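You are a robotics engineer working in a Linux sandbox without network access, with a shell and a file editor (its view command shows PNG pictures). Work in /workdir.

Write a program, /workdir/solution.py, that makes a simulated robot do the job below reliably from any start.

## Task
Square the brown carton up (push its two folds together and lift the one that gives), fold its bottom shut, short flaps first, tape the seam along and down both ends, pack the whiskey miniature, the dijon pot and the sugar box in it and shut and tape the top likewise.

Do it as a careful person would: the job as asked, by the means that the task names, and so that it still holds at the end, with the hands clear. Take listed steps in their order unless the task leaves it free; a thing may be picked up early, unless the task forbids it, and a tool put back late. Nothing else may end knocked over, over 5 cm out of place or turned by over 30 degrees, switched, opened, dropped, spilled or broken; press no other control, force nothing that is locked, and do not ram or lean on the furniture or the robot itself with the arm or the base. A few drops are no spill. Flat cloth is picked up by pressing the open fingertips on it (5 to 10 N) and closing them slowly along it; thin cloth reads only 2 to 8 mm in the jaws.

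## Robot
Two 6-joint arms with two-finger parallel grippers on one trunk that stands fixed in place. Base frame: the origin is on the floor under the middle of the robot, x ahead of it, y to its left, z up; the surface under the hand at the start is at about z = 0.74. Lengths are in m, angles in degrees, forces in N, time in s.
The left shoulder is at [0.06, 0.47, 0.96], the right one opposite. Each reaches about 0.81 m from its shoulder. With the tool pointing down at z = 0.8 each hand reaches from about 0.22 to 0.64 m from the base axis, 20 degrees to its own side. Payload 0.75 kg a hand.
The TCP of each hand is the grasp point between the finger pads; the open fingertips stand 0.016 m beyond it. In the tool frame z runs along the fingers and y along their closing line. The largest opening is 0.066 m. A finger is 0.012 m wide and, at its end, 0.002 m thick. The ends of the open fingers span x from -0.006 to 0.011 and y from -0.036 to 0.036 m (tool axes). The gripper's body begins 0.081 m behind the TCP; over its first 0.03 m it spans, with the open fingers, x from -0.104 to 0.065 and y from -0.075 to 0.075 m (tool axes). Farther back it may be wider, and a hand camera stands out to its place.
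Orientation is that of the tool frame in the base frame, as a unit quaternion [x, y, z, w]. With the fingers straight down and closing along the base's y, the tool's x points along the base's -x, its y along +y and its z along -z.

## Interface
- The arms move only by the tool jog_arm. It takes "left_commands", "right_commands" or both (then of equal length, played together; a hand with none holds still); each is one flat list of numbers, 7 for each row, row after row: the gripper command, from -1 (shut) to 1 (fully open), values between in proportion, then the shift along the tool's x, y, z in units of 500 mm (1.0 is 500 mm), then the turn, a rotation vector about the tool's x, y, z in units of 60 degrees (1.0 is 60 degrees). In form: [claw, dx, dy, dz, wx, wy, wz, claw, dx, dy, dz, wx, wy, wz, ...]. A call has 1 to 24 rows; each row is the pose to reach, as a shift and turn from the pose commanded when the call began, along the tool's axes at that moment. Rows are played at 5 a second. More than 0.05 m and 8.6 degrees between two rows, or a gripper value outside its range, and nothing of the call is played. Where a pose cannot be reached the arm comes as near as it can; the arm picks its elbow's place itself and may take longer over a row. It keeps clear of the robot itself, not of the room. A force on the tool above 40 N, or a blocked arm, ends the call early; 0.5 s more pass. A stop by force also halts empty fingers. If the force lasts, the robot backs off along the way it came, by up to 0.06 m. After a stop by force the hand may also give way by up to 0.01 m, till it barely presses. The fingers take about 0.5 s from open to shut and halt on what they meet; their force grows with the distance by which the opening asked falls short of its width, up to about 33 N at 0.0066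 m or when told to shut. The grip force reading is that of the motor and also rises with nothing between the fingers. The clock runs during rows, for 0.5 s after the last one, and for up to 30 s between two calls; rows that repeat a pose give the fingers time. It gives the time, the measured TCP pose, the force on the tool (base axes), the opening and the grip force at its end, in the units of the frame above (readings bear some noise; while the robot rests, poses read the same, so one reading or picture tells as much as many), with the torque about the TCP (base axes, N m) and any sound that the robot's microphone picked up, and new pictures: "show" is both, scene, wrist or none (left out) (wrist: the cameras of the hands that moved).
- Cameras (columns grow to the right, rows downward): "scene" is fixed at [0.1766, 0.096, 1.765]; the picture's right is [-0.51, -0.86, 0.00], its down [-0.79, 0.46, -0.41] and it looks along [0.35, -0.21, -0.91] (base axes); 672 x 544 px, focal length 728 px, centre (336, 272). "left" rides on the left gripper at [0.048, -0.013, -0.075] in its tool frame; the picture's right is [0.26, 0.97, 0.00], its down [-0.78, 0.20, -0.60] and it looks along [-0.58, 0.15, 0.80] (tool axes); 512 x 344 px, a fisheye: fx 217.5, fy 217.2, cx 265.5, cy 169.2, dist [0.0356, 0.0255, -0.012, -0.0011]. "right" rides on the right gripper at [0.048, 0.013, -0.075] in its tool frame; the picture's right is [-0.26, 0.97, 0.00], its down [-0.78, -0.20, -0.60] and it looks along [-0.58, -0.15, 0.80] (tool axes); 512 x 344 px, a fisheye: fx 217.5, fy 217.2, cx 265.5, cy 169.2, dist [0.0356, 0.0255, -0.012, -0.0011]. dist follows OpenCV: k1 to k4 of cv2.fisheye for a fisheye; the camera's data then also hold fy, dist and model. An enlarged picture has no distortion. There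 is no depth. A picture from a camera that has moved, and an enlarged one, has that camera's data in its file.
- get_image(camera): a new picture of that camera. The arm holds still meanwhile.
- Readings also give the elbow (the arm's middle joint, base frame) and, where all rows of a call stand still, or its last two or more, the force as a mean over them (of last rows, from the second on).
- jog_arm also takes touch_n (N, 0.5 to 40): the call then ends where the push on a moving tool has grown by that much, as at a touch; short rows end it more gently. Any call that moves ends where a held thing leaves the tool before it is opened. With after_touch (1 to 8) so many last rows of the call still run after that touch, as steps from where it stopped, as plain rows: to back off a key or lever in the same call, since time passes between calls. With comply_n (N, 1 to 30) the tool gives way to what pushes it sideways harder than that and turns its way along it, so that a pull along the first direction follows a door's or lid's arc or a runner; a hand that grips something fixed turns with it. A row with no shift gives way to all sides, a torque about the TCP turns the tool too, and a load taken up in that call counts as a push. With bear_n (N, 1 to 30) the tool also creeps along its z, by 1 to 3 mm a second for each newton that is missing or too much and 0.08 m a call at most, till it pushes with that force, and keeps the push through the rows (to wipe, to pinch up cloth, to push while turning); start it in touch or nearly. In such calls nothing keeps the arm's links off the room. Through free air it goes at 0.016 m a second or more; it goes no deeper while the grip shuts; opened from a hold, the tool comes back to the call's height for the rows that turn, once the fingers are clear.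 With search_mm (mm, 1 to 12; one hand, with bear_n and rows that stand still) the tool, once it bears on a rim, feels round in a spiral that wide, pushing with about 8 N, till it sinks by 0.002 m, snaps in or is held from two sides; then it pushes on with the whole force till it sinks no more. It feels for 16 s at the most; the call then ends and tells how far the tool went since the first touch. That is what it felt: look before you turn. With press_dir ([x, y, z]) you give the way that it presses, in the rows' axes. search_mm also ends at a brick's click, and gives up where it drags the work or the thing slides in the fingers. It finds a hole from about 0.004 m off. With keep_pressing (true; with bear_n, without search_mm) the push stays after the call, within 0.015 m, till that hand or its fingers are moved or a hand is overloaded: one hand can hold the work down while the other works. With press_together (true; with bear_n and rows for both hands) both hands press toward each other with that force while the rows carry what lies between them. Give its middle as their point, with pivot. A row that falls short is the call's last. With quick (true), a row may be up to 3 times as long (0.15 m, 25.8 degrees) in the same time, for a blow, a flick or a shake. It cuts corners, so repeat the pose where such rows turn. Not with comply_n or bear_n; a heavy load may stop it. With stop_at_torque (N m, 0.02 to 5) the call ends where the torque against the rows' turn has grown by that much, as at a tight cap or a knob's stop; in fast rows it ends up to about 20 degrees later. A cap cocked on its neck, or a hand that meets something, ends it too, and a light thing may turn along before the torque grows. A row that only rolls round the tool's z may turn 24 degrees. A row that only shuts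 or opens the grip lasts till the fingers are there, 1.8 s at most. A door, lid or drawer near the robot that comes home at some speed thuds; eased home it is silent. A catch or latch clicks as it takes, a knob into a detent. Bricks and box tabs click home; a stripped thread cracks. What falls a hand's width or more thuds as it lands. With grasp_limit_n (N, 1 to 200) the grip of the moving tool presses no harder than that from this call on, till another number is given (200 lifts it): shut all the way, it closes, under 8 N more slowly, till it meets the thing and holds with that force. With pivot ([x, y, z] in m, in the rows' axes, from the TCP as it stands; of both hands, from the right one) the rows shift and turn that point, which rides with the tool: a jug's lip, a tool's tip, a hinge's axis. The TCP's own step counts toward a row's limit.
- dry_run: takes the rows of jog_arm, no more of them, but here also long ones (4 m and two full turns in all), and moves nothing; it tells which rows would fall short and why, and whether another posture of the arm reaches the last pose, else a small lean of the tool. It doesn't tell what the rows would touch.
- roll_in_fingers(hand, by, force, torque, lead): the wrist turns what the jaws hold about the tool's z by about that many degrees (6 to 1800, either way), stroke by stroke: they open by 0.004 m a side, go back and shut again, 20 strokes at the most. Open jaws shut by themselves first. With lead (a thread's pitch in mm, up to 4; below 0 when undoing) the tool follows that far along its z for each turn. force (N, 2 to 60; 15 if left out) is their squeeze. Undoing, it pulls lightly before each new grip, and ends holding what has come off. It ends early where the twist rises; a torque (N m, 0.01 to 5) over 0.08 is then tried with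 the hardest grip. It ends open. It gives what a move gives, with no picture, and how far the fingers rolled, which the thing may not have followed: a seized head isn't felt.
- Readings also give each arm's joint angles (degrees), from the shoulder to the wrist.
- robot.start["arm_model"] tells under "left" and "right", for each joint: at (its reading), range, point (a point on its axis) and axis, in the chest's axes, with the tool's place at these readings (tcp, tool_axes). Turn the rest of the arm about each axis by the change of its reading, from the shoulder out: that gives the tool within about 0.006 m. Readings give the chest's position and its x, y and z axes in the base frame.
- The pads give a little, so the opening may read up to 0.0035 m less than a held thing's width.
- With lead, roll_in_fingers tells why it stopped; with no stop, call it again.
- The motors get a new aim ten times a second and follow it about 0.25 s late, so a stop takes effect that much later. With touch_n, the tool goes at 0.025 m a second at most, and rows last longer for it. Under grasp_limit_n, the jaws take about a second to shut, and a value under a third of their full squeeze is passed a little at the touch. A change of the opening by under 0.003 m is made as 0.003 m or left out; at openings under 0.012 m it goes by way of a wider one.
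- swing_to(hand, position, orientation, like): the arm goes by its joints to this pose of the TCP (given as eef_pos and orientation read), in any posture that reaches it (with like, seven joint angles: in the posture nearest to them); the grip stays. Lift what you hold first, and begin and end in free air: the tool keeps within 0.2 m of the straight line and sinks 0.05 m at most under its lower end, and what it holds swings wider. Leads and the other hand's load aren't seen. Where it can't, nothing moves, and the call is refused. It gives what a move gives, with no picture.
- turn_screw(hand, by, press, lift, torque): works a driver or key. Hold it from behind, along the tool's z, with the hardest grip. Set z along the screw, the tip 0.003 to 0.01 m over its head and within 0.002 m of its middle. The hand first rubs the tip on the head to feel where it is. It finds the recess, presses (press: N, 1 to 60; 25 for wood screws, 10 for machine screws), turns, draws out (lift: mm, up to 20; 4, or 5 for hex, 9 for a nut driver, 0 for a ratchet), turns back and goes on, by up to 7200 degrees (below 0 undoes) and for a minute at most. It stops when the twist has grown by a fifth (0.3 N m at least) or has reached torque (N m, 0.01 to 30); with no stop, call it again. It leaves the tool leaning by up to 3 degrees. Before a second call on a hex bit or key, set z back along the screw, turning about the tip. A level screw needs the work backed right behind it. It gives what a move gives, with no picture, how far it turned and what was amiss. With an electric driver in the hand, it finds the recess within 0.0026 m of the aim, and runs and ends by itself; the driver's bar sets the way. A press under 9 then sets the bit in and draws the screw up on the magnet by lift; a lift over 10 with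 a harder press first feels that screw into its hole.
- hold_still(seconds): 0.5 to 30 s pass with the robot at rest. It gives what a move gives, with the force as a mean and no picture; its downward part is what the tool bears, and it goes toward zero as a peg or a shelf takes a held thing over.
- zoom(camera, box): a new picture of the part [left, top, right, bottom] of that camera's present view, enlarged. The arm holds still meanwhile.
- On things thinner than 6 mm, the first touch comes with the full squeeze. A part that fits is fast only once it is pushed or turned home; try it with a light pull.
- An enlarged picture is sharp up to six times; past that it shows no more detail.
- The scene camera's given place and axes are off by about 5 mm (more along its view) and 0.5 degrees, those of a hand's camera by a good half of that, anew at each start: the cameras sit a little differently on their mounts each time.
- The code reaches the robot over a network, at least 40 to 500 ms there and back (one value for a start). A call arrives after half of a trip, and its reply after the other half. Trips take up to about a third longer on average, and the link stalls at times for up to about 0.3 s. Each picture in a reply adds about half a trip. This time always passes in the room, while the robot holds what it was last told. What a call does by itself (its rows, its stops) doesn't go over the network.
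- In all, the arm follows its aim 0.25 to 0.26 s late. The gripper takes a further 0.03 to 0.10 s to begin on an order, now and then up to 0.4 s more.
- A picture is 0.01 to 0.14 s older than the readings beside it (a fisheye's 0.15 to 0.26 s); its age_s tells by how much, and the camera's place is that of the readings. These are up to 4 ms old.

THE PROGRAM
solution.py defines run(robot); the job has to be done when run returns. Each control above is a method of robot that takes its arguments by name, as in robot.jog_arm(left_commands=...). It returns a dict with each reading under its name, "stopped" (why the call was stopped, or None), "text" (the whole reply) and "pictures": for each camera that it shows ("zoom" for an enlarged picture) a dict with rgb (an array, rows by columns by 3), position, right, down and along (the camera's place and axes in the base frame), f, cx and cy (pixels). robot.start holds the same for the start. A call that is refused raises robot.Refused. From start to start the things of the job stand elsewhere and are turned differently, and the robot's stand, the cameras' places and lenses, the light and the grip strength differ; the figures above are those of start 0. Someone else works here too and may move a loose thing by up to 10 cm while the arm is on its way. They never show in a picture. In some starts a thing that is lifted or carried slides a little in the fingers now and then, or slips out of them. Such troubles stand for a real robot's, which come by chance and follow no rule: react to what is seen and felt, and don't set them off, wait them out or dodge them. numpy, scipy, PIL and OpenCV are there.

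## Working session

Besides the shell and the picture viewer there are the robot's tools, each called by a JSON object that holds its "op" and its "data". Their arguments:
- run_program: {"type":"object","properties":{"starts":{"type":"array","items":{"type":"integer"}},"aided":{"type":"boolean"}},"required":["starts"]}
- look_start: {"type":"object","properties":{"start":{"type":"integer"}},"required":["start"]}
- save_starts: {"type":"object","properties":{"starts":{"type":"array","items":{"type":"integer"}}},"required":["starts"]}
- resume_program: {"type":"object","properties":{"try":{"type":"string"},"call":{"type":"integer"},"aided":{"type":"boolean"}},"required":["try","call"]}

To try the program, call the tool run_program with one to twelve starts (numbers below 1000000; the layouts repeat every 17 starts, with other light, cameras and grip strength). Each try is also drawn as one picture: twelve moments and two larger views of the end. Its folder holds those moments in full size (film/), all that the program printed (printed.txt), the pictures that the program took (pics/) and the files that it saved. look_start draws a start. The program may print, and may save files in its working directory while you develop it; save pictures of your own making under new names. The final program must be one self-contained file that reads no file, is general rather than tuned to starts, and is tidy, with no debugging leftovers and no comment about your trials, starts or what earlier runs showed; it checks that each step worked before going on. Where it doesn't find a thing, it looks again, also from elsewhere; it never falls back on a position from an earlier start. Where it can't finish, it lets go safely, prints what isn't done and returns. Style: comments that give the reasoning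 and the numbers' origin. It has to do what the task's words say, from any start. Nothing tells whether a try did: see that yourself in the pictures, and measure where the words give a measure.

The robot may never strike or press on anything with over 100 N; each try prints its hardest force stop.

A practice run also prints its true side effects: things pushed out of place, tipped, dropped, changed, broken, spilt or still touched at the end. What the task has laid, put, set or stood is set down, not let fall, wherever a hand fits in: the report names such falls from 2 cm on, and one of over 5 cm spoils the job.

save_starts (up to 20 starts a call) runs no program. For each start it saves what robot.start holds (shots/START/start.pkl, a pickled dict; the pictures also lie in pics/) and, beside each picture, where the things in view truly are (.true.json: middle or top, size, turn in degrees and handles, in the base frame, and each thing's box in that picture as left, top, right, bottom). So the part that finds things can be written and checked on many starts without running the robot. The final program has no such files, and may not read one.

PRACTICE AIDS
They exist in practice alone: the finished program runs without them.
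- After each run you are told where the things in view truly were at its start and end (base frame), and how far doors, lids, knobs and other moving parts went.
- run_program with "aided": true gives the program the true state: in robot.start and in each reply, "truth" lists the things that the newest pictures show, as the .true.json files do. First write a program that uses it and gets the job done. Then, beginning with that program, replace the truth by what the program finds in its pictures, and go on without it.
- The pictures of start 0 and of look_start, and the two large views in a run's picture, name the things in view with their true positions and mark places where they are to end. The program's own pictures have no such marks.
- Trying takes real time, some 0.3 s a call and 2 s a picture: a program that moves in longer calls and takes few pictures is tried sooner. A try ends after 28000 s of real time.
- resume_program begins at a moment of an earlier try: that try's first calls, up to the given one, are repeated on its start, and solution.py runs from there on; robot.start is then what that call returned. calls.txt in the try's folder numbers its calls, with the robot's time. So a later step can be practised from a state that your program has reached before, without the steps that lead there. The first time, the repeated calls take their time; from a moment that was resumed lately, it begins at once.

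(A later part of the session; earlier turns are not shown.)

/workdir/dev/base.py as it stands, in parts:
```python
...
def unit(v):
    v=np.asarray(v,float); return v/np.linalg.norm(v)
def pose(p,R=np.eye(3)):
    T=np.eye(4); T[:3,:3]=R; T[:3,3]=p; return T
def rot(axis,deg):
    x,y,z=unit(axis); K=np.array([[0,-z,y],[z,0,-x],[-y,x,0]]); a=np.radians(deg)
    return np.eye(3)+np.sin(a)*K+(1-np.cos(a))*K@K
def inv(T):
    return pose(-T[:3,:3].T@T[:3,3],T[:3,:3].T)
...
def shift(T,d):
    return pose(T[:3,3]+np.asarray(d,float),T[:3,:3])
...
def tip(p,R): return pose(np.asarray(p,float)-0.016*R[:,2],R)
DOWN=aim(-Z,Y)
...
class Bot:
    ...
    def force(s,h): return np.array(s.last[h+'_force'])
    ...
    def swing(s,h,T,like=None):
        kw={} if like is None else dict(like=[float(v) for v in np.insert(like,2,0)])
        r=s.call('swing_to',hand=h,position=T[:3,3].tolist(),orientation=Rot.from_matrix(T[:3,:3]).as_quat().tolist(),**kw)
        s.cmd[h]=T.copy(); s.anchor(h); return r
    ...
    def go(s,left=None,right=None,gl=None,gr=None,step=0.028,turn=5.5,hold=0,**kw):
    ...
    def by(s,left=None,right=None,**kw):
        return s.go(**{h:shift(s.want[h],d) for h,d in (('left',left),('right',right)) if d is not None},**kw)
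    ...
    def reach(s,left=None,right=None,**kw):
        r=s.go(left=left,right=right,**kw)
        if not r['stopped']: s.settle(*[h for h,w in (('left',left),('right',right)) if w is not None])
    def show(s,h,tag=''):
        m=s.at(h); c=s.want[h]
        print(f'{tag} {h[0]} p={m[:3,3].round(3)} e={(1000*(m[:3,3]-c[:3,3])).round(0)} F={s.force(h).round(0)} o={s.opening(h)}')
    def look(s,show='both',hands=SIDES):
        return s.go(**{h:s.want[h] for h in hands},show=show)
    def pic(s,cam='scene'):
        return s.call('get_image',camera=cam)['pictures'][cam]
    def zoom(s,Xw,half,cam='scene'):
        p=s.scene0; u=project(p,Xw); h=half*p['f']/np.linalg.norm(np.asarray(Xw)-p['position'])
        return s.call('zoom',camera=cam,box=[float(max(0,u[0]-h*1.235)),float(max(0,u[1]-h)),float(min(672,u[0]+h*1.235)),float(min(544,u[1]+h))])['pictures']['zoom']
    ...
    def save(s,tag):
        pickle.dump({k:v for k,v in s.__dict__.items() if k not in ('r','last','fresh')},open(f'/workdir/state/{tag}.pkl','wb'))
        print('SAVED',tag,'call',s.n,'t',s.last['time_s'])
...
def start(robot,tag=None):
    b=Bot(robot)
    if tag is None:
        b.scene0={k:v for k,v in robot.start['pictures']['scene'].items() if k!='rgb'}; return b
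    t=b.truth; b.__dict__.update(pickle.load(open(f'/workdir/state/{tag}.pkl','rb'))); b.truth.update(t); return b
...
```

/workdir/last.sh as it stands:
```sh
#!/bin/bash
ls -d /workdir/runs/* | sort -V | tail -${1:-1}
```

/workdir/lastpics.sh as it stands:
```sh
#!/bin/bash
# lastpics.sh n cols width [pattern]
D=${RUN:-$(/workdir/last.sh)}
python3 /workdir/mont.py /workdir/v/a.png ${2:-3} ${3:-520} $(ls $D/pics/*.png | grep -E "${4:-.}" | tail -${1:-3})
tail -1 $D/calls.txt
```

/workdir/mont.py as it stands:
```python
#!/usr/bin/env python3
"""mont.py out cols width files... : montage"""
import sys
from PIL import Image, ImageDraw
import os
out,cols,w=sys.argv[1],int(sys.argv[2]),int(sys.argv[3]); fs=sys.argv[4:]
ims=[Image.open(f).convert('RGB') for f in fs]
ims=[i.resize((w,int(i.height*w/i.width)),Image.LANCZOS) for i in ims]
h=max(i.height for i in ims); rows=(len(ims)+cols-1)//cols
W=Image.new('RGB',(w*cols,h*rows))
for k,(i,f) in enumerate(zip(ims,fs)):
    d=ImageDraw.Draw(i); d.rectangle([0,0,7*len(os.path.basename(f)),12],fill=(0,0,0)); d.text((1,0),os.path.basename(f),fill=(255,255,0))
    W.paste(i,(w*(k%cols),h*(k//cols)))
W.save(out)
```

View /workdir/v/a.png

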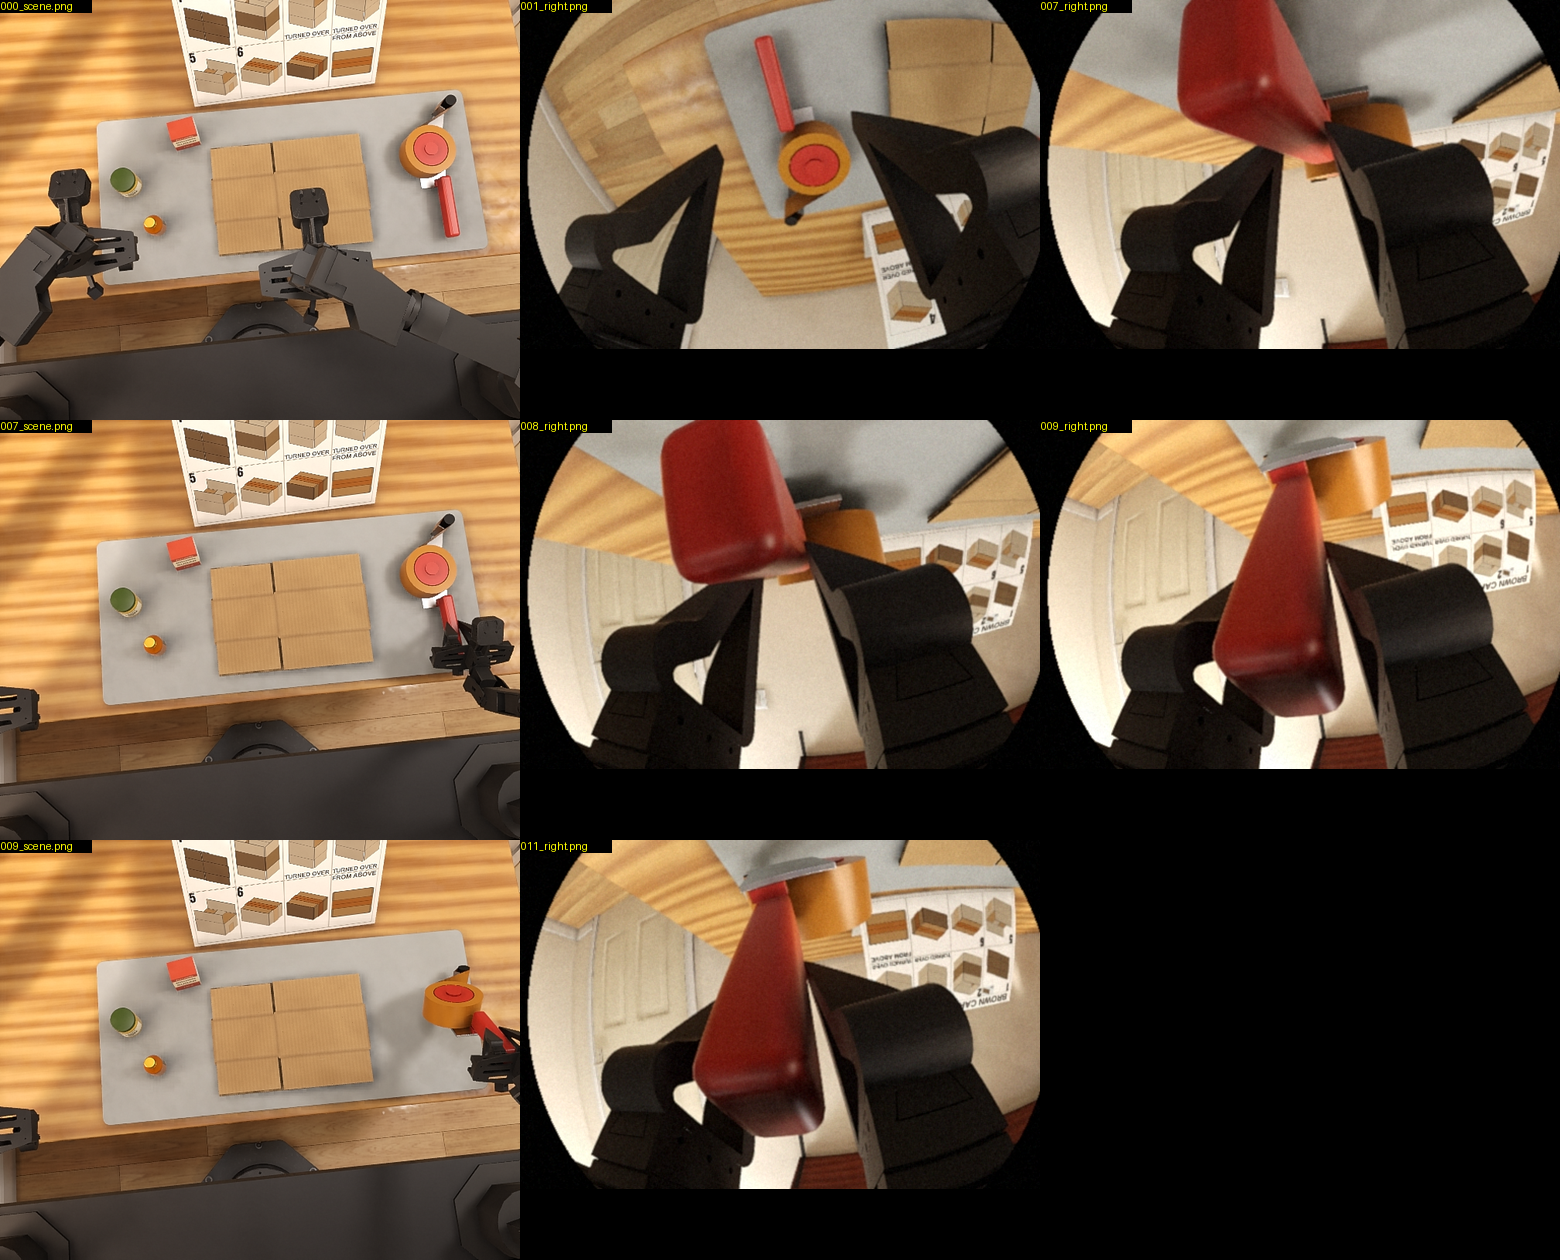

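```bash
cd /workdir; cat > solution.py <<'E'
import sys; sys.path.insert(0,'/workdir/dev')
from base import *
def gun(b,tag=''):
    t=b.fresh.get('red tape gun')
    print(tag,{k[:6]:v for k,v in t.items() if k not in('name','box','size')} if t else None)
def run(robot):
    b=start(robot)
    b.go(right=pose([0.4,-0.42,1.0],DOWN),show='wrist')
    g=np.array(b.truth['red tape gun']['centre'])
    b.swing('left',pose([0.3,0.35,1.1],DOWN))
    R=DOWN
    P=g+[-0.094,-0.017,0.0]+0.002*R[:,2]
    b.reach(right=pose(P-0.06*R[:,2],R))
    b.reach(right=pose(P,R)); b.show('right','at')
    b.go(gr=-1,hold=6,grasp_limit_n=12,show='wrist'); b.show('right','shut'); gun(b)
    N=g+[0.15,-0.017,-0.029]
    arc=lambda a: pose(N+rot(Y,a)@(P-N),R)
    for a0 in (0,25,50):
        b.go(right=[arc(a) for a in np.arange(a0+5,a0+26,5)],step=0.015,show='both' if a0==50 else 'wrist'); b.show('right',f'arc{a0+25}'); gun(b)
    b.by(right=[0,0,0.04],step=0.01,hold=2,show='wrist'); b.show('right','up'); gun(b)
    b.go(gr=-1,hold=3,grasp_limit_n=200,show='both'); b.show('right','shut'); gun(b)
    b.save('gun')
E
```

```text
(no output)
```

{"op": "run_program", "data": {"starts": [5], "aided": true}}

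```text
start 5: the program ran to its end; ended at 26 s after 12 calls; force stops 0; side effects: parcel gun is still touched; picture: runs/018_start5/film.png
truly, at the start (base frame, m): brown carton middle [0.472, -0.029, 0.754], turned -90.0 degrees; whiskey miniature middle [0.428, 0.197, 0.792], turned 85.0 degrees; brown carton inside top [0.428, -0.029, 0.825], turned -90.0 degrees; dijon pot middle [0.527, 0.25, 0.785], turned -83.0 degrees; sugar box middle [0.621, 0.118, 0.791], turned 100.0 degrees; brown carton back bottom flap middle [0.385, -0.169, 0.763], turned to 0.0 degrees (shut 90.0, open 0.0); brown carton front bottom flap middle [0.386, -0.029, 0.754], turned to 0.0 degrees (shut 90.0, open 0.0); brown carton left bottom flap middle [0.39, 0.001, 0.76], turned to 0.0 degrees (shut 90.0, open 0.0); brown carton back wall middle [0.472, -0.169, 0.763], turned to 178.0 degrees (shut 90.0, open 0.0); brown carton left wall middle [0.472, 0.001, 0.76], turned to 2.0 degrees (shut 90.0, open 0.0); grey packing board middle [0.497, -0.1, 0.746], turned -90.0 degrees; brown carton back top flap middle [0.558, -0.17, 0.763], turned to 0.0 degrees (shut 90.0, open 0.0); brown carton left top flap middle [0.555, 0.0, 0.76], turned to 0.0 degrees (shut 90.0, open 0.0); brown carton front top flap middle [0.559, -0.03, 0.754], turned to 0.0 degrees (shut 90.0, open 0.0)
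truly, at the end (base frame, m): brown carton middle [0.472, -0.029, 0.754], turned -90.0 degrees; whiskey miniature middle [0.428, 0.197, 0.792], turned 85.0 degrees; brown carton inside top [0.428, -0.029, 0.825], turned -90.0 degrees; dijon pot middle [0.527, 0.25, 0.785], turned -83.0 degrees; sugar box middle [0.621, 0.118, 0.791], turned 100.0 degrees; red tape gun middle [0.641, -0.415, 0.899], turned -3.0 degrees; brown carton right top flap middle [0.554, -0.2, 0.756], turned to -0.0 degrees (shut 90.0, open 0.0); brown carton back top flap middle [0.558, -0.17, 0.763], turned to 0.0 degrees (shut 90.0, open 0.0); brown carton right wall middle [0.471, -0.2, 0.756], turned to 2.0 degrees (shut 90.0, open 0.0); brown carton back wall middle [0.472, -0.169, 0.763], turned to 178.0 degrees (shut 90.0, open 0.0); brown carton right bottom flap middle [0.389, -0.199, 0.756], turned to -0.0 degrees (shut 90.0, open 0.0); brown carton back bottom flap middle [0.385, -0.169, 0.763], turned to 0.0 degrees (shut 90.0, open 0.0); carton leaflet middle [0.804, -0.112, 0.873], turned -88.0 degrees; grey packing board middle [0.497, -0.1, 0.746], turned -90.0 degrees
truly, parts that move: brown carton back bottom flap turns from 90 (shut) to 0 (open) degrees: 0 at the start, 0 to 0 on the way, 0 at the end; brown carton front bottom flap turns from 90 (shut) to 0 (open) degrees: 0 at the start, 0 to 0 on the way, 0 at the end; brown carton left bottom flap turns from 90 (shut) to 0 (open) degrees: 0 at the start, 0 to 0 on the way, 0 at the end; brown carton back wall turns from 90 (shut) to 0 (open) degrees: 178 at the start, 178 to 178 on the way, 178 at the end; brown carton left wall turns from 90 (shut) to 0 (open) degrees: 2 at the start, 2 to 2 on the way, 2 at the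 end; brown carton back top flap turns from 90 (shut) to 0 (open) degrees: 0 at the start, 0 to 0 on the way, 0 at the end; brown carton left top flap turns from 90 (shut) to 0 (open) degrees: 0 at the start, 0 to 0 on the way, 0 at the end; brown carton front top flap turns from 90 (shut) to 0 (open) degrees: 0 at the start, 0 to 0 on the way, 0 at the end
at r p=[ 0.399 -0.431  0.778] e=[-1.  0. -1.] F=[3. 1. 4.] o=0.066
shut r p=[ 0.398 -0.431  0.776] e=[-2.  0. -3.] F=[3. 0. 6.] o=0.0218
 {'centre': [0.494, -0.415, 0.781], 'yaw': 0.0, 'tilt': 0, 'foot_t': [0.752, 0.81], 'handle': [[0.4, -0.432, 0.781]]}
arc25 r p=[ 0.432 -0.43   0.876] e=[-2.  1. -3.] F=[-1. -1. -9.] o=0.0224
 {'centre': [0.524, -0.412, 0.837], 'yaw': 0.0, 'tilt': 25, 'foot_t': [0.743, 0.931], 'handle': [[0.44, -0.429, 0.877]]}
arc50 r p=[ 0.506 -0.43   0.953] e=[-2.  1. -3.] F=[-14.  -0.  -4.] o=0.0226
 {'centre': [0.577, -0.41, 0.879], 'yaw': 1.0, 'tilt': 49, 'foot_t': [0.74, 1.018], 'handle': [[0.518, -0.429, 0.951]]}
arc75 r p=[ 0.605 -0.429  0.994] e=[-2.  2. -0.] F=[-21.  -1.  -4.] o=0.0226
 {'centre': [0.646, -0.408, 0.899], 'yaw': 4.0, 'tilt': 72, 'foot_t': [0.742, 1.055], 'handle': [[0.619, -0.427, 0.988]]}
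  >> ['right hand out of reach, approached as far as the arm can: row 4 (row 4: the arm is stretched; short by 0.012 m and 0.0 degrees)']
up r p=[ 0.603 -0.431  1.003] e=[0. 0. 0.] F=[-6.  0. -4.] o=0.0226
 {'centre': [0.632, -0.413, 0.902], 'yaw': 1.0, 'tilt': 75, 'foot_t': [0.744, 1.06], 'handle': [[0.611, -0.43, 0.993]]}
shut r p=[ 0.606 -0.431  0.998] e=[ 2.  0. -5.] F=[ 3.  0. -1.] o=0.0222
 {'centre': [0.641, -0.415, 0.899], 'yaw': -3.0, 'tilt': 72, 'foot_t': [0.741, 1.058], 'handle': [[0.614, -0.431, 0.989]]}
SAVED gun call 12 t 25.9
```

```bash
cd /workdir; cat >> dev/base.py <<'E'
def gun_true(b,h='right',P=False):
    """roller frame in the world from the truth: x to the nose, y to the blade side, z along the roller"""
    t=b.fresh.get('red tape gun')
    if t is None: return None
    c=np.array(t['centre']); d=c-np.array(t['handles'][0]); y=b.at(h)[:3,1]
    if y@d<0: y=-y
    n=unit(np.cross(d,y)); ex=rot(n,-np.degrees(np.arctan2(0.017,0.094)))@unit(d); R=np.column_stack([ex,np.cross(n,ex),n])
    G=pose(c+R@[0.1425,-0.0515,0],R)
    if P: print('   roller',G[:3,3].round(3),'nose',ex.round(2),'in tool',(inv(b.at(h))@G)[:3,3].round(3))
    return G
E
cat > solution.py <<'E'
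import sys; sys.path.insert(0,'/workdir/dev')
from base import *
def run(robot):
    b=start(robot,'gun')
    b.go(right=shift(b.want['right'],[-0.13,0,0.07]),show='wrist')
    G=gun_true(b,P=1); H=inv(b.at('right'))@G
    def at(p,psi): return pose(p,rot(X,psi)@np.column_stack([-Z,Y,X]))@inv(H)
    b.go(left=tip([0.44,0.04,0.85],DOWN),gl=-1)
    b.go(left=tip([0.44,0.04,0.755],DOWN),step=0.02); b.show('left')
    b.go(right=at([0.49,-0.08,0.82],35),show='wrist'); b.show('right'); G=gun_true(b,P=1); H=inv(b.at('right'))@G
    b.reach(right=at([0.49,-0.08,0.79],35),show='both'); b.show('right'); gun_true(b,P=1)
    b.save('gun2')
    b.go(right=at([0.49,-0.08,0.77],35),step=0.004,show='wrist'); b.show('right'); gun_true(b,P=1)
    for y in (-0.11,-0.14,-0.2):
        b.go(right=at([0.49,y,0.77],35),step=0.008,show='both' if y==-0.2 else 'wrist'); b.show('right'); gun_true(b,P=1)
    b.zoom([0.49,-0.14,0.77],0.12)
    b.go(right=at([0.49,-0.2,0.83],35),step=0.008,show='wrist'); b.show('right'); gun_true(b,P=1)
    b.zoom([0.49,-0.14,0.77],0.12)
E
```

```text
(no output)
```

{"op": "resume_program", "data": {"try": "018_start5", "call": 12, "aided": true}}

```text
start 5: the program ran to its end; ended at 49 s after 14 calls; force stops 0; side effects: parcel left is still touched; parcel gun is still touched; picture: runs/019_start5/film.png
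truly, at the start (base frame, m): brown carton middle [0.472, -0.029, 0.754], turned -90.0 degrees; whiskey miniature middle [0.428, 0.197, 0.792], turned 85.0 degrees; brown carton inside top [0.428, -0.029, 0.825], turned -90.0 degrees; dijon pot middle [0.527, 0.25, 0.785], turned -83.0 degrees; sugar box middle [0.621, 0.118, 0.791], turned 100.0 degrees; brown carton back bottom flap middle [0.385, -0.169, 0.763], turned to 0.0 degrees (shut 90.0, open 0.0); brown carton front bottom flap middle [0.386, -0.029, 0.754], turned to 0.0 degrees (shut 90.0, open 0.0); brown carton left bottom flap middle [0.39, 0.001, 0.76], turned to 0.0 degrees (shut 90.0, open 0.0); brown carton back wall middle [0.472, -0.169, 0.763], turned to 178.0 degrees (shut 90.0, open 0.0); brown carton left wall middle [0.472, 0.001, 0.76], turned to 2.0 degrees (shut 90.0, open 0.0); grey packing board middle [0.497, -0.1, 0.746], turned -90.0 degrees; brown carton back top flap middle [0.558, -0.17, 0.763], turned to 0.0 degrees (shut 90.0, open 0.0); brown carton left top flap middle [0.555, 0.0, 0.76], turned to 0.0 degrees (shut 90.0, open 0.0); brown carton front top flap middle [0.559, -0.03, 0.754], turned to 0.0 degrees (shut 90.0, open 0.0)
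truly, at the end (base frame, m): brown carton middle [0.473, -0.031, 0.754], turned -90.0 degrees; whiskey miniature middle [0.428, 0.197, 0.792], turned 85.0 degrees; brown carton inside top [0.429, -0.031, 0.825], turned -90.0 degrees; dijon pot middle [0.527, 0.25, 0.785], turned -83.0 degrees; sugar box middle [0.621, 0.118, 0.791], turned 100.0 degrees; brown carton left wall middle [0.474, -0.001, 0.76], turned to 2.0 degrees (shut 90.0, open 0.0); brown carton left bottom flap middle [0.391, 0.0, 0.76], turned to 0.0 degrees (shut 90.0, open 0.0); brown carton front bottom flap middle [0.387, -0.03, 0.754], turned to 0.1 degrees (shut 90.0, open 0.0); brown carton left top flap middle [0.556, -0.002, 0.76], turned to 0.0 degrees (shut 90.0, open 0.0); red tape gun middle [0.492, -0.239, 0.984], turned 88.0 degrees; brown carton front top flap middle [0.56, -0.032, 0.754], turned to 0.0 degrees (shut 90.0, open 0.0); grey packing board middle [0.497, -0.1, 0.746], turned -90.0 degrees; brown carton back wall middle [0.472, -0.171, 0.763], turned to 178.0 degrees (shut 90.0, open 0.0); brown carton back bottom flap middle [0.386, -0.17, 0.762], turned to 0.0 degrees (shut 90.0, open 0.0); brown carton back top flap middle [0.559, -0.172, 0.763], turned to 0.0 degrees (shut 90.0, open 0.0); brown carton right bottom flap middle [0.39, -0.2, 0.756], turned to -0.0 degrees (shut 90.0, open 0.0)
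truly, parts that move: brown carton back bottom flap turns from 90 (shut) to 0 (open) degrees: 0 at the start, 0 to 0 on the way, 0 at the end; brown carton front bottom flap turns from 90 (shut) to 0 (open) degrees: 0 at the start, 0 to 0.1 on the way, 0.1 at the end; brown carton left bottom flap turns from 90 (shut) to 0 (open) degrees: 0 at the start, 0 to 0 on the way, 0 at the end; brown carton back wall turns from 90 (shut) to 0 (open) degrees: 178 at the start, 178 to 178 on the way, 178 at the end; brown carton left wall turns from 90 (shut) to 0 (open) degrees: 2 at the start, 2 to 2 on the way, 2 at the end; brown carton back top flap turns from 90 (shut) to 0 (open) degrees: 0 at the start, 0 to 0 on the way, 0 at the end; brown carton left top flap turns from 90 (shut) to 0 (open) degrees: 0 at the start, 0 to 0 on the way, 0 at the end; brown carton front top flap turns from 90 (shut) to 0 (open) degrees: 0 at the start, 0 to 0 on the way, 0 at the end
   roller [ 0.484 -0.456  0.831] nose [-0.02  0.02 -1.  ] in tool [-0.012 -0.03   0.25 ]
 l p=[0.44  0.039 0.778] e=[ 0. -1.  7.] F=[ 6. -6. 15.] o=0.0
 r p=[ 0.476 -0.195  1.05 ] e=[ 0. -1.  7.] F=[3. 1. 1.] o=0.0216
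   roller [ 0.503 -0.089  0.826] nose [ 0.05  0.55 -0.83] in tool [-0.015 -0.034  0.247]
 r p=[ 0.476 -0.192  1.011] e=[ 0. -0. -1.] F=[-12.  -4.  -7.] o=0.0216
   roller [ 0.491 -0.081  0.789] nose [ 0.    0.57 -0.82] in tool [-0.015 -0.034  0.246]
SAVED gun2 call 19 t 39.0
 r p=[ 0.479 -0.191  0.994] e=[3. 1. 1.] F=[7. 2. 5.] o=0.0216
   roller [ 0.496 -0.075  0.774] nose [ 0.01  0.59 -0.81] in tool [-0.015 -0.034  0.246]
 r p=[ 0.477 -0.221  0.995] e=[1. 0. 3.] F=[14.  4. -2.] o=0.0216
   roller [ 0.492 -0.107  0.775] nose [ 0.    0.58 -0.81] in tool [-0.014 -0.031  0.246]
 r p=[ 0.477 -0.251  0.995] e=[1. 1. 3.] F=[14.  6. -4.] o=0.0216
   roller [ 0.495 -0.134  0.775] nose [ 0.01  0.59 -0.81] in tool [-0.015 -0.03   0.247]
 r p=[ 0.478 -0.31   0.997] e=[2. 2. 4.] F=[13.  3. -5.] o=0.0216
   roller [ 0.496 -0.192  0.777] nose [ 0.01  0.59 -0.81] in tool [-0.014 -0.029  0.248]
 r p=[ 0.475 -0.313  1.058] e=[-0. -1.  5.] F=[  0.   0. -11.] o=0.0216
   roller [ 0.494 -0.2    0.837] nose [ 0.01  0.57 -0.82] in tool [-0.013 -0.032  0.247]
```

```bash
cd /workdir; ./lastpics.sh 6 3 560
```

```text
26 49.2 s zoom
```

View /workdir/v/a.png

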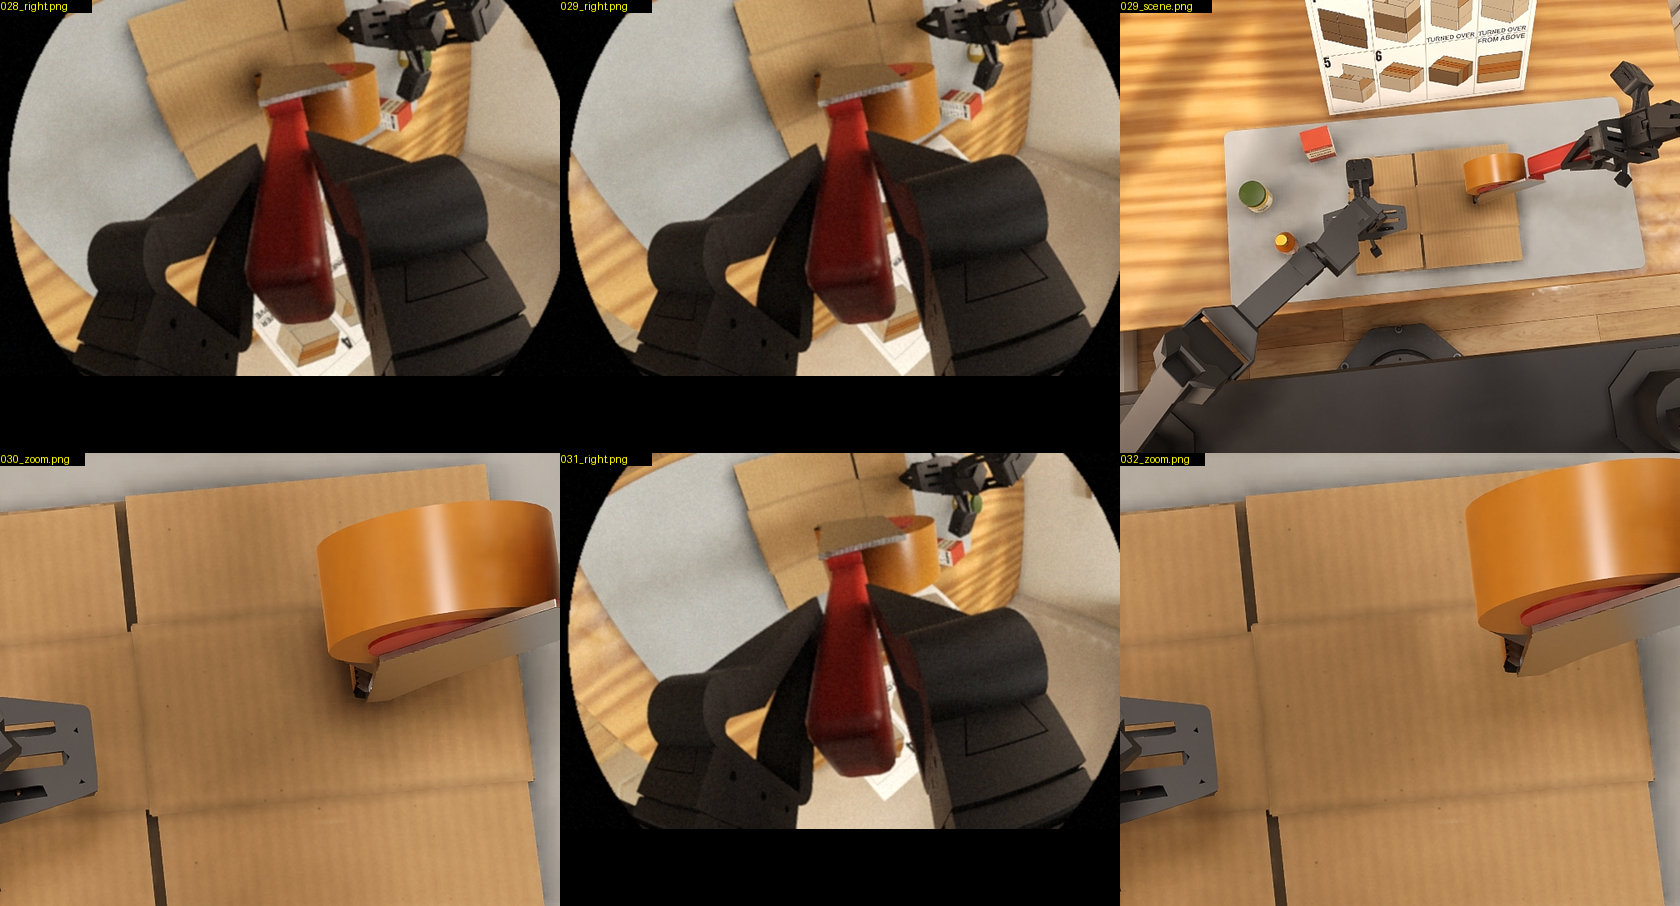

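```bash
cd /workdir; cat > solution.py <<'E'
import sys; sys.path.insert(0,'/workdir/dev')
from base import *
def run(robot):
    b=start(robot,'gun2')
    b.look('wrist',['right'])
    G=gun_true(b,P=1); H=inv(b.at('right'))@G
    def at(p,psi): return pose(p,rot(X,psi)@np.column_stack([-Z,Y,X]))@inv(H)
    b.go(right=at([0.49,-0.09,0.755],35),step=0.004,show='wrist'); b.show('right'); gun_true(b,P=1)
    for y in (-0.12,-0.15,-0.2):
        b.go(right=at([0.49,y,0.755],35),step=0.008,show='wrist'); b.show('right'); gun_true(b,P=1)
    b.zoom([0.49,-0.14,0.77],0.12)
    b.go(right=at([0.49,-0.2,0.83],35),step=0.008,show='wrist'); b.show('right'); gun_true(b,P=1)
    b.zoom([0.49,-0.14,0.77],0.12)
    b.pic('left')
E
```

```text
(no output)
```

{"op": "resume_program", "data": {"try": "019_start5", "call": 19, "aided": true}}

```text
start 5: the program ran to its end; ended at 51 s after 9 calls; force stops 0; side effects: parcel left is still touched; parcel gun is still touched; picture: runs/020_start5/film.png
truly, at the start (base frame, m): brown carton middle [0.472, -0.029, 0.754], turned -90.0 degrees; whiskey miniature middle [0.428, 0.197, 0.792], turned 85.0 degrees; brown carton inside top [0.428, -0.029, 0.825], turned -90.0 degrees; dijon pot middle [0.527, 0.25, 0.785], turned -83.0 degrees; sugar box middle [0.621, 0.118, 0.791], turned 100.0 degrees; brown carton back bottom flap middle [0.385, -0.169, 0.763], turned to 0.0 degrees (shut 90.0, open 0.0); brown carton front bottom flap middle [0.386, -0.029, 0.754], turned to 0.0 degrees (shut 90.0, open 0.0); brown carton left bottom flap middle [0.39, 0.001, 0.76], turned to 0.0 degrees (shut 90.0, open 0.0); brown carton back wall middle [0.472, -0.169, 0.763], turned to 178.0 degrees (shut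 90.0, open 0.0); brown carton left wall middle [0.472, 0.001, 0.76], turned to 2.0 degrees (shut 90.0, open 0.0); grey packing board middle [0.497, -0.1, 0.746], turned -90.0 degrees; brown carton back top flap middle [0.558, -0.17, 0.763], turned to 0.0 degrees (shut 90.0, open 0.0); brown carton left top flap middle [0.555, 0.0, 0.76], turned to 0.0 degrees (shut 90.0, open 0.0); brown carton front top flap middle [0.559, -0.03, 0.754], turned to 0.0 degrees (shut 90.0, open 0.0)
truly, at the end (base frame, m): brown carton middle [0.474, -0.031, 0.754], turned -90.0 degrees; whiskey miniature middle [0.428, 0.197, 0.792], turned 85.0 degrees; brown carton inside top [0.429, -0.031, 0.825], turned -90.0 degrees; dijon pot middle [0.527, 0.25, 0.785], turned -83.0 degrees; sugar box middle [0.621, 0.118, 0.791], turned 100.0 degrees; brown carton left wall middle [0.474, -0.001, 0.76], turned to 2.0 degrees (shut 90.0, open 0.0); brown carton left bottom flap middle [0.391, 0.0, 0.76], turned to 0.0 degrees (shut 90.0, open 0.0); brown carton front bottom flap middle [0.387, -0.03, 0.754], turned to 0.1 degrees (shut 90.0, open 0.0); brown carton left top flap middle [0.556, -0.002, 0.76], turned to 0.0 degrees (shut 90.0, open 0.0); red tape gun middle [0.49, -0.238, 0.982], turned 91.0 degrees; brown carton front top flap middle [0.56, -0.032, 0.754], turned to 0.0 degrees (shut 90.0, open 0.0); grey packing board middle [0.497, -0.1, 0.746], turned -90.0 degrees; brown carton back wall middle [0.472, -0.171, 0.763], turned to 178.0 degrees (shut 90.0, open 0.0); brown carton back bottom flap middle [0.386, -0.17, 0.762], turned to 0.0 degrees (shut 90.0, open 0.0); brown carton back top flap middle [0.559, -0.172, 0.763], turned to 0.0 degrees (shut 90.0, open 0.0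); brown carton right bottom flap middle [0.39, -0.2, 0.756], turned to -0.0 degrees (shut 90.0, open 0.0)
truly, parts that move: brown carton back bottom flap turns from 90 (shut) to 0 (open) degrees: 0 at the start, 0 to 0 on the way, 0 at the end; brown carton front bottom flap turns from 90 (shut) to 0 (open) degrees: 0 at the start, 0 to 0.1 on the way, 0.1 at the end; brown carton left bottom flap turns from 90 (shut) to 0 (open) degrees: 0 at the start, 0 to 0 on the way, 0 at the end; brown carton back wall turns from 90 (shut) to 0 (open) degrees: 178 at the start, 178 to 178 on the way, 178 at the end; brown carton left wall turns from 90 (shut) to 0 (open) degrees: 2 at the start, 2 to 2 on the way, 2 at the end; brown carton back top flap turns from 90 (shut) to 0 (open) degrees: 0 at the start, 0 to 0 on the way, 0 at the end; brown carton left top flap turns from 90 (shut) to 0 (open) degrees: 0 at the start, 0 to 0 on the way, 0 at the end; brown carton front top flap turns from 90 (shut) to 0 (open) degrees: 0 at the start, 0 to 0 on the way, 0 at the end
   roller [ 0.491 -0.079  0.789] nose [ 0.    0.58 -0.82] in tool [-0.015 -0.033  0.247]
 r p=[ 0.481 -0.199  0.988] e=[ 6.  3. 10.] F=[ 7.  2. 10.] o=0.0218
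   roller [ 0.498 -0.072  0.775] nose [ 0.01  0.63 -0.78] in tool [-0.012 -0.023  0.247]
 r p=[ 0.478 -0.228  0.987] e=[3. 4. 9.] F=[12.  5. -1.] o=0.022
   roller [ 0.497 -0.098  0.776] nose [ 0.01  0.64 -0.77] in tool [-0.012 -0.017  0.248]
 r p=[ 0.477 -0.258  0.987] e=[2. 4. 9.] F=[13.  3. -1.] o=0.022
   roller [ 0.496 -0.129  0.775] nose [ 0.01  0.64 -0.77] in tool [-0.014 -0.017  0.248]
 r p=[ 0.478 -0.307  0.987] e=[3. 5. 9.] F=[12.  3. -2.] o=0.0218
   roller [ 0.497 -0.178  0.775] nose [ 0.01  0.63 -0.78] in tool [-0.011 -0.017  0.248]
 r p=[ 0.476 -0.312  1.057] e=[1. 0. 5.] F=[ -0.   2. -12.] o=0.0216
   roller [ 0.489 -0.198  0.836] nose [-0.01  0.58 -0.82] in tool [-0.009 -0.03   0.247]
```

```bash
cd /workdir; ./lastpics.sh 4 2 560
```

```text
28 51.4 s get_image
```

View /workdir/v/a.png

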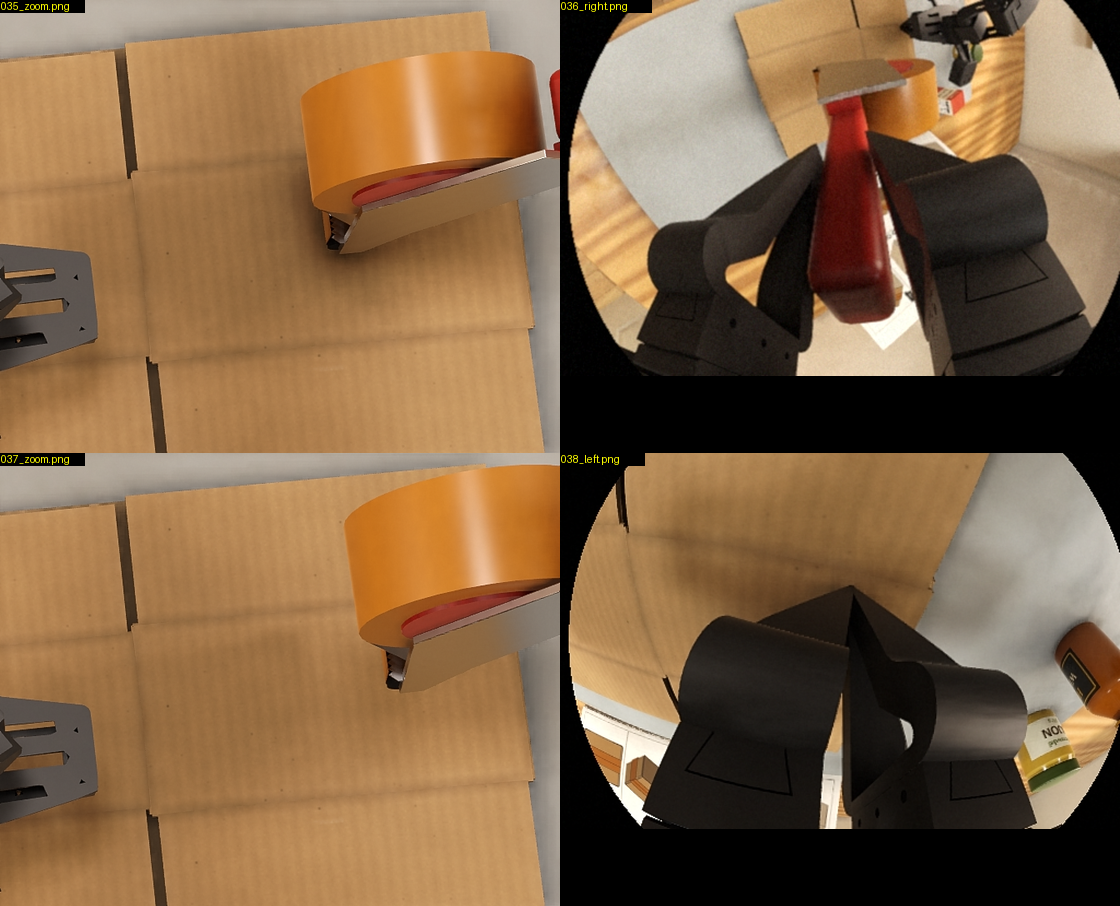

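```bash
cd /workdir; cat > solution.py <<'E'
import sys; sys.path.insert(0,'/workdir/dev')
from base import *
def run(robot):
    b=start(robot,'gun2')
    b.look('wrist',['right'])
    G=gun_true(b); H=inv(b.at('right'))@G
    def at(p,psi): return pose(p,rot(X,psi)@np.column_stack([-Z,Y,X]))@inv(H)
    b.by(left=[0,0,0.1]); b.go(left=pose([0.3,0.35,1.1],DOWN))
    for psi in (5,-15,-32):
        b.go(right=at([0.45,-0.12,0.80],psi))
        b.go(right=at([0.45,-0.12,0.757],psi),step=0.004,show='wrist'); b.show('right',psi); gun_true(b,P=1)
        b.go(right=at([0.45,-0.2,0.757],psi),step=0.008,show='wrist'); b.show('right'); gun_true(b,P=1); print(b.fresh.get('back wall',{}).get('centre'))
        b.zoom([0.47,-0.16,0.8],0.15)
        b.go(right=at([0.45,-0.12,0.757],psi),step=0.008,show='wrist'); b.show('right'); gun_true(b,P=1)
        b.go(right=at([0.45,-0.12,0.81],psi),step=0.008)
        b.zoom([0.47,-0.16,0.8],0.15)
E
```

```text
(no output)
```

{"op": "resume_program", "data": {"try": "019_start5", "call": 19, "aided": true}}

```text
start 5: the program ran to its end; ended at 70 s after 24 calls; force stops 0; side effects: parcel gun is still touched; picture: runs/021_start5/film.png
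truly, at the start (base frame, m): brown carton middle [0.472, -0.029, 0.754], turned -90.0 degrees; whiskey miniature middle [0.428, 0.197, 0.792], turned 85.0 degrees; brown carton inside top [0.428, -0.029, 0.825], turned -90.0 degrees; dijon pot middle [0.527, 0.25, 0.785], turned -83.0 degrees; sugar box middle [0.621, 0.118, 0.791], turned 100.0 degrees; brown carton back bottom flap middle [0.385, -0.169, 0.763], turned to 0.0 degrees (shut 90.0, open 0.0); brown carton front bottom flap middle [0.386, -0.029, 0.754], turned to 0.0 degrees (shut 90.0, open 0.0); brown carton left bottom flap middle [0.39, 0.001, 0.76], turned to 0.0 degrees (shut 90.0, open 0.0); brown carton back wall middle [0.472, -0.169, 0.763], turned to 178.0 degrees (shut 90.0, open 0.0); brown carton left wall middle [0.472, 0.001, 0.76], turned to 2.0 degrees (shut 90.0, open 0.0); grey packing board middle [0.497, -0.1, 0.746], turned -90.0 degrees; brown carton back top flap middle [0.558, -0.17, 0.763], turned to 0.0 degrees (shut 90.0, open 0.0); brown carton left top flap middle [0.555, 0.0, 0.76], turned to 0.0 degrees (shut 90.0, open 0.0); brown carton front top flap middle [0.559, -0.03, 0.754], turned to 0.0 degrees (shut 90.0, open 0.0)
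truly, at the end (base frame, m): brown carton middle [0.473, -0.031, 0.757], turned -90.0 degrees; whiskey miniature middle [0.428, 0.197, 0.792], turned 85.0 degrees; brown carton inside top [0.428, -0.033, 0.829], turned -90.0 degrees; dijon pot middle [0.527, 0.25, 0.785], turned -83.0 degrees; sugar box middle [0.621, 0.118, 0.791], turned 100.0 degrees; red tape gun middle [0.449, -0.131, 0.882], turned -88.0 degrees; brown carton back wall middle [0.472, -0.171, 0.761], turned to 178.0 degrees (shut 90.0, open 0.0); brown carton back bottom flap middle [0.386, -0.17, 0.761], turned to 0.0 degrees (shut 90.0, open 0.0); brown carton front bottom flap middle [0.387, -0.03, 0.757], turned to 0.1 degrees (shut 90.0, open 0.0); grey packing board middle [0.497, -0.1, 0.746], turned -90.0 degrees; brown carton left wall middle [0.473, -0.001, 0.765], turned to 2.0 degrees (shut 90.0, open 0.0); brown carton left bottom flap middle [0.391, 0.0, 0.765], turned to 0.0 degrees (shut 90.0, open 0.0); brown carton back top flap middle [0.558, -0.171, 0.761], turned to 0.0 degrees (shut 90.0, open 0.0); brown carton front top flap middle [0.559, -0.031, 0.757], turned to -0.0 degrees (shut 90.0, open 0.0); brown carton left top flap middle [0.556, -0.001, 0.765], turned to 0.0 degrees (shut 90.0, open 0.0); carton leaflet middle [0.804, -0.112, 0.873], turned -88.0 degrees
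truly, parts that move: brown carton back bottom flap turns from 90 (shut) to 0 (open) degrees: 0 at the start, 0 to 0 on the way, 0 at the end; brown carton front bottom flap turns from 90 (shut) to 0 (open) degrees: 0 at the start, 0 to 0.1 on the way, 0.1 at the end; brown carton left bottom flap turns from 90 (shut) to 0 (open) degrees: 0 at the start, 0 to 0 on the way, 0 at the end; brown carton back wall turns from 90 (shut) to 0 (open) degrees: 178 at the start, 178 to 178 on the way, 178 at the end; brown carton left wall turns from 90 (shut) to 0 (open) degrees: 2 at the start, 2 to 2 on the way, 2 at the end; brown carton back top flap turns from 90 (shut) to 0 (open) degrees: 0 at the start, 0 to 0 on the way, 0 at the end; brown carton left top flap turns from 90 (shut) to 0 (open) degrees: 0 at the start, 0 to 0 on the way, 0 at the end; brown carton front top flap turns from 90 (shut) to 0 (open) degrees: 0 at the start, 0 to 0 on the way, -0 at the end
216
   roller [ 0.46  -0.206  0.773] nose [ 0.03  0.06 -1.  ] in tool [-0.009 -0.043  0.248]
[0.472, -0.171, 0.761]
 r p=[ 0.439 -0.108  1.023] e=[ 4. -2. 17.] F=[-12. -13.  -1.] o=0.0218
   roller [ 0.466 -0.139  0.775] nose [ 0.04  0.03 -1.  ] in tool [-0.013 -0.049  0.246]
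  >> ['right hand out of reach, approached as far as the arm can: row 1 (row 1: the arm is stretched; short by 0.009 m and 2.0 degrees)']
  >> ['right hand out of reach, approached as far as the arm can: row 2 (row 2: the arm is stretched; short by 0.004 m and 1.0 degrees)']
-15 r p=[ 0.435 -0.089  1.053] e=[0. 0. 0.] F=[ 1. -0. -1.] o=0.0218
   roller [ 0.449 -0.146  0.801] nose [-0.   -0.06 -1.  ] in tool [-0.005 -0.057  0.253]
 r p=[ 0.435 -0.102  0.993] e=[-0. -1.  7.] F=[-6. -7.  3.] o=0.0224
   roller [ 0.449 -0.226  0.772] nose [-0.   -0.34 -0.94] in tool [-0.012 -0.061  0.247]
[0.472, -0.171, 0.761]
  >> ['right hand out of reach, approached as far as the arm can: row 1 (row 1: the arm is stretched; short by 0.007 m and 0.0 degrees)']
 r p=[ 0.435 -0.102  0.992] e=[0. 0. 0.] F=[-5. -6.  3.] o=0.0224
   roller [ 0.451 -0.226  0.772] nose [ 0.01 -0.34 -0.94] in tool [-0.014 -0.06   0.246]
  >> ['right hand out of reach, approached as far as the arm can: row 1 (row 1: the arm is stretched; short by 0.007 m and 0.0 degrees)']
  >> ['right hand out of reach, approached as far as the arm can: row 1 (row 1: the arm is stretched; short by 0.024 m and 3.0 degrees)']
  >> ['right hand out of reach, approached as far as the arm can: row 1 (row 1: the arm is stretched; short by 0.003 m and 0.0 degrees)']
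-32 r p=[ 0.433 -0.102  0.99 ] e=[0. 0. 0.] F=[-5. -7.  2.] o=0.0224
   roller [ 0.448 -0.229  0.771] nose [-0.   -0.36 -0.93] in tool [-0.013 -0.062  0.246]
  >> ['right hand out of reach, approached as far as the arm can: row 1 (row 1: the arm is stretched; short by 0.007 m and 1.0 degrees)']
 r p=[ 0.433 -0.101  0.982] e=[0. 0. 0.] F=[7. 9. 9.] o=0.023
   roller [ 0.45  -0.24   0.771] nose [ 0.01 -0.41 -0.91] in tool [-0.016 -0.071  0.242]
[0.472, -0.171, 0.761]
  >> ['right hand out of reach, approached as far as the arm can: row 1 (row 1: the arm is stretched; short by 0.006 m and 1.0 degrees)']
 r p=[ 0.432 -0.099  0.984] e=[0. 0. 0.] F=[-6. -7. -3.] o=0.0228
   roller [ 0.452 -0.235  0.772] nose [ 0.02 -0.4  -0.92] in tool [-0.019 -0.071  0.241]
  >> ['right hand out of reach, approached as far as the arm can: row 1 (row 1: the arm is stretched; short by 0.008 m and 1.0 degrees)']
```

```bash
cd /workdir; ./lastpics.sh 6 3 480 zoom
```

```text
43 69.6 s zoom
```

View /workdir/v/a.png

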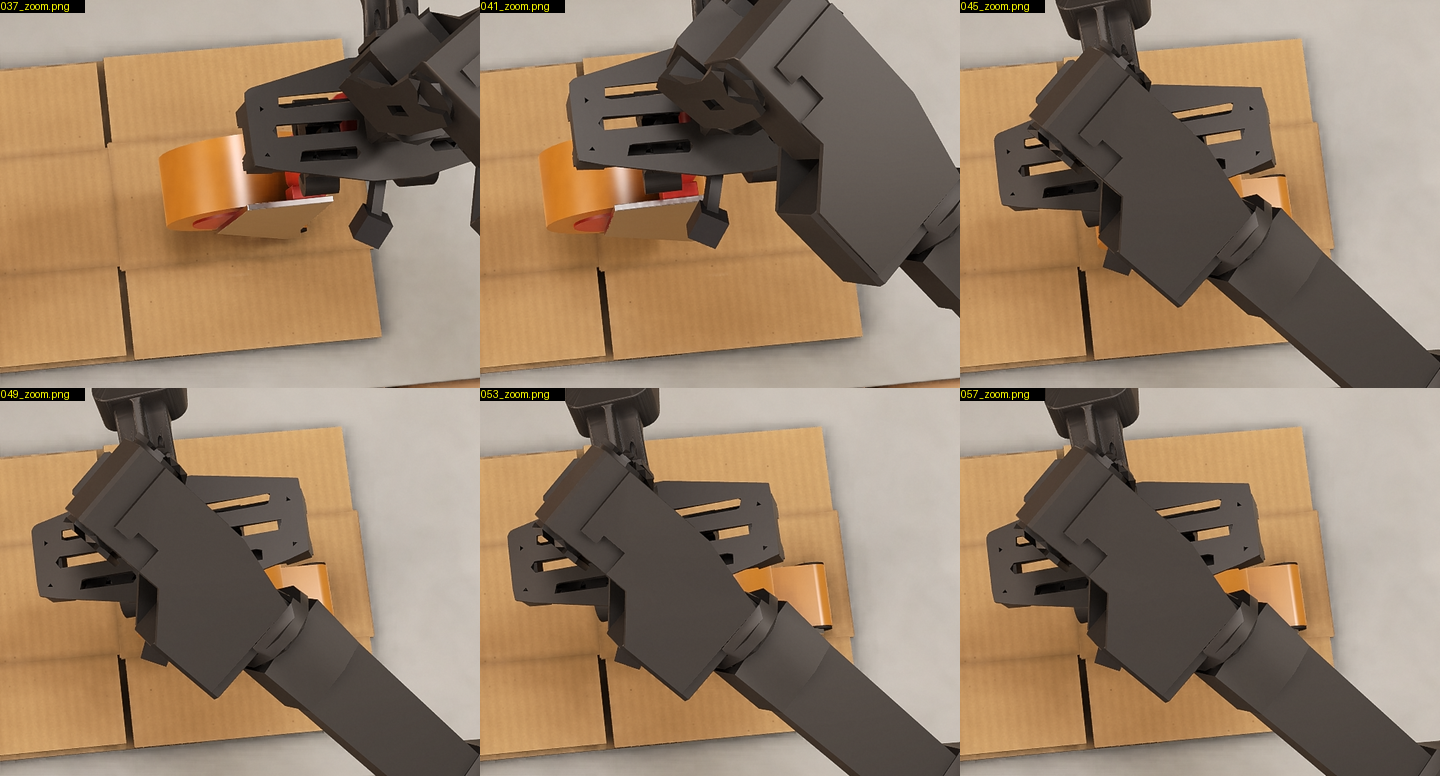

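```bash
cd /workdir; cat > solution.py <<'E'
import sys; sys.path.insert(0,'/workdir/dev')
from base import *
def ang(b):
    for k in ('left wall','right wall'):
        if k in b.fresh: return b.fresh[k]['now'], b.fresh.get('back wall',{}).get('centre',[0,0,0])[2]
def run(robot):
    b=start(robot)
    c=np.array(b.truth['brown carton']['centre']); x=c[0]; A=c[1]+0.1; C=c[1]-0.24
    t=30
    RL=rot(X,-t)@DOWN; RR=rot(X,t)@DOWN
    L=lambda y,z: pose(np.array([x,y,z])-0.0153*RL[:,2]-0.033*RL[:,1],RL)
    R=lambda y,z: pose(np.array([x,y,z])-0.0153*RR[:,2]+0.033*RR[:,1],RR)
    b.go(left=L(A+0.012,0.85),right=R(C-0.015,0.85))
    b.reach(left=L(A+0.012,0.775),right=R(C-0.015,0.775),show='both')
    z={}
    for h,F in (('left',L),('right',R)):
        b.by(**{h:[0,0,-0.004]},step=0.004)
        b.by(**{h:[0,0,-0.03]},step=0.003,touch_n=6); z[h]=0.752+b.at(h)[2,3]-F(0,0.752)[2,3]
    print(z)
    b.save('sq')
    b.go(left=L(A+0.012,z['left']-0.001))
    y0=C-0.005
    for hh in (0.009,0.007,0.011,0.005):
        zr=z['right']+hh
        b.reach(right=R(y0-0.01,zr+0.004)); b.reach(right=R(y0,zr))
        for push in (0.03,0.045,0.06,0.075):
            r=b.go(right=R(C+push,zr),step=0.004,show='wrist')
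            print(hh,push,ang(b),b.force('left').round(0),b.force('right').round(0),(b.at('right')[:3,3]-R(C,zr)[:3,3]).round(3))
            if r['stopped'] or ang(b)[0]>4: break
        if ang(b)[0]>4: break
        b.by(right=[0,0,0.02],step=0.004,show='wrist'); print('  lift',ang(b),b.force('right').round(0))
        if ang(b)[0]>4: break
        b.by(right=[0,0,-0.015],step=0.004)
        b.go(right=R(y0,zr),step=0.01)
    b.look('both')
E
```

```text
(no output)
```

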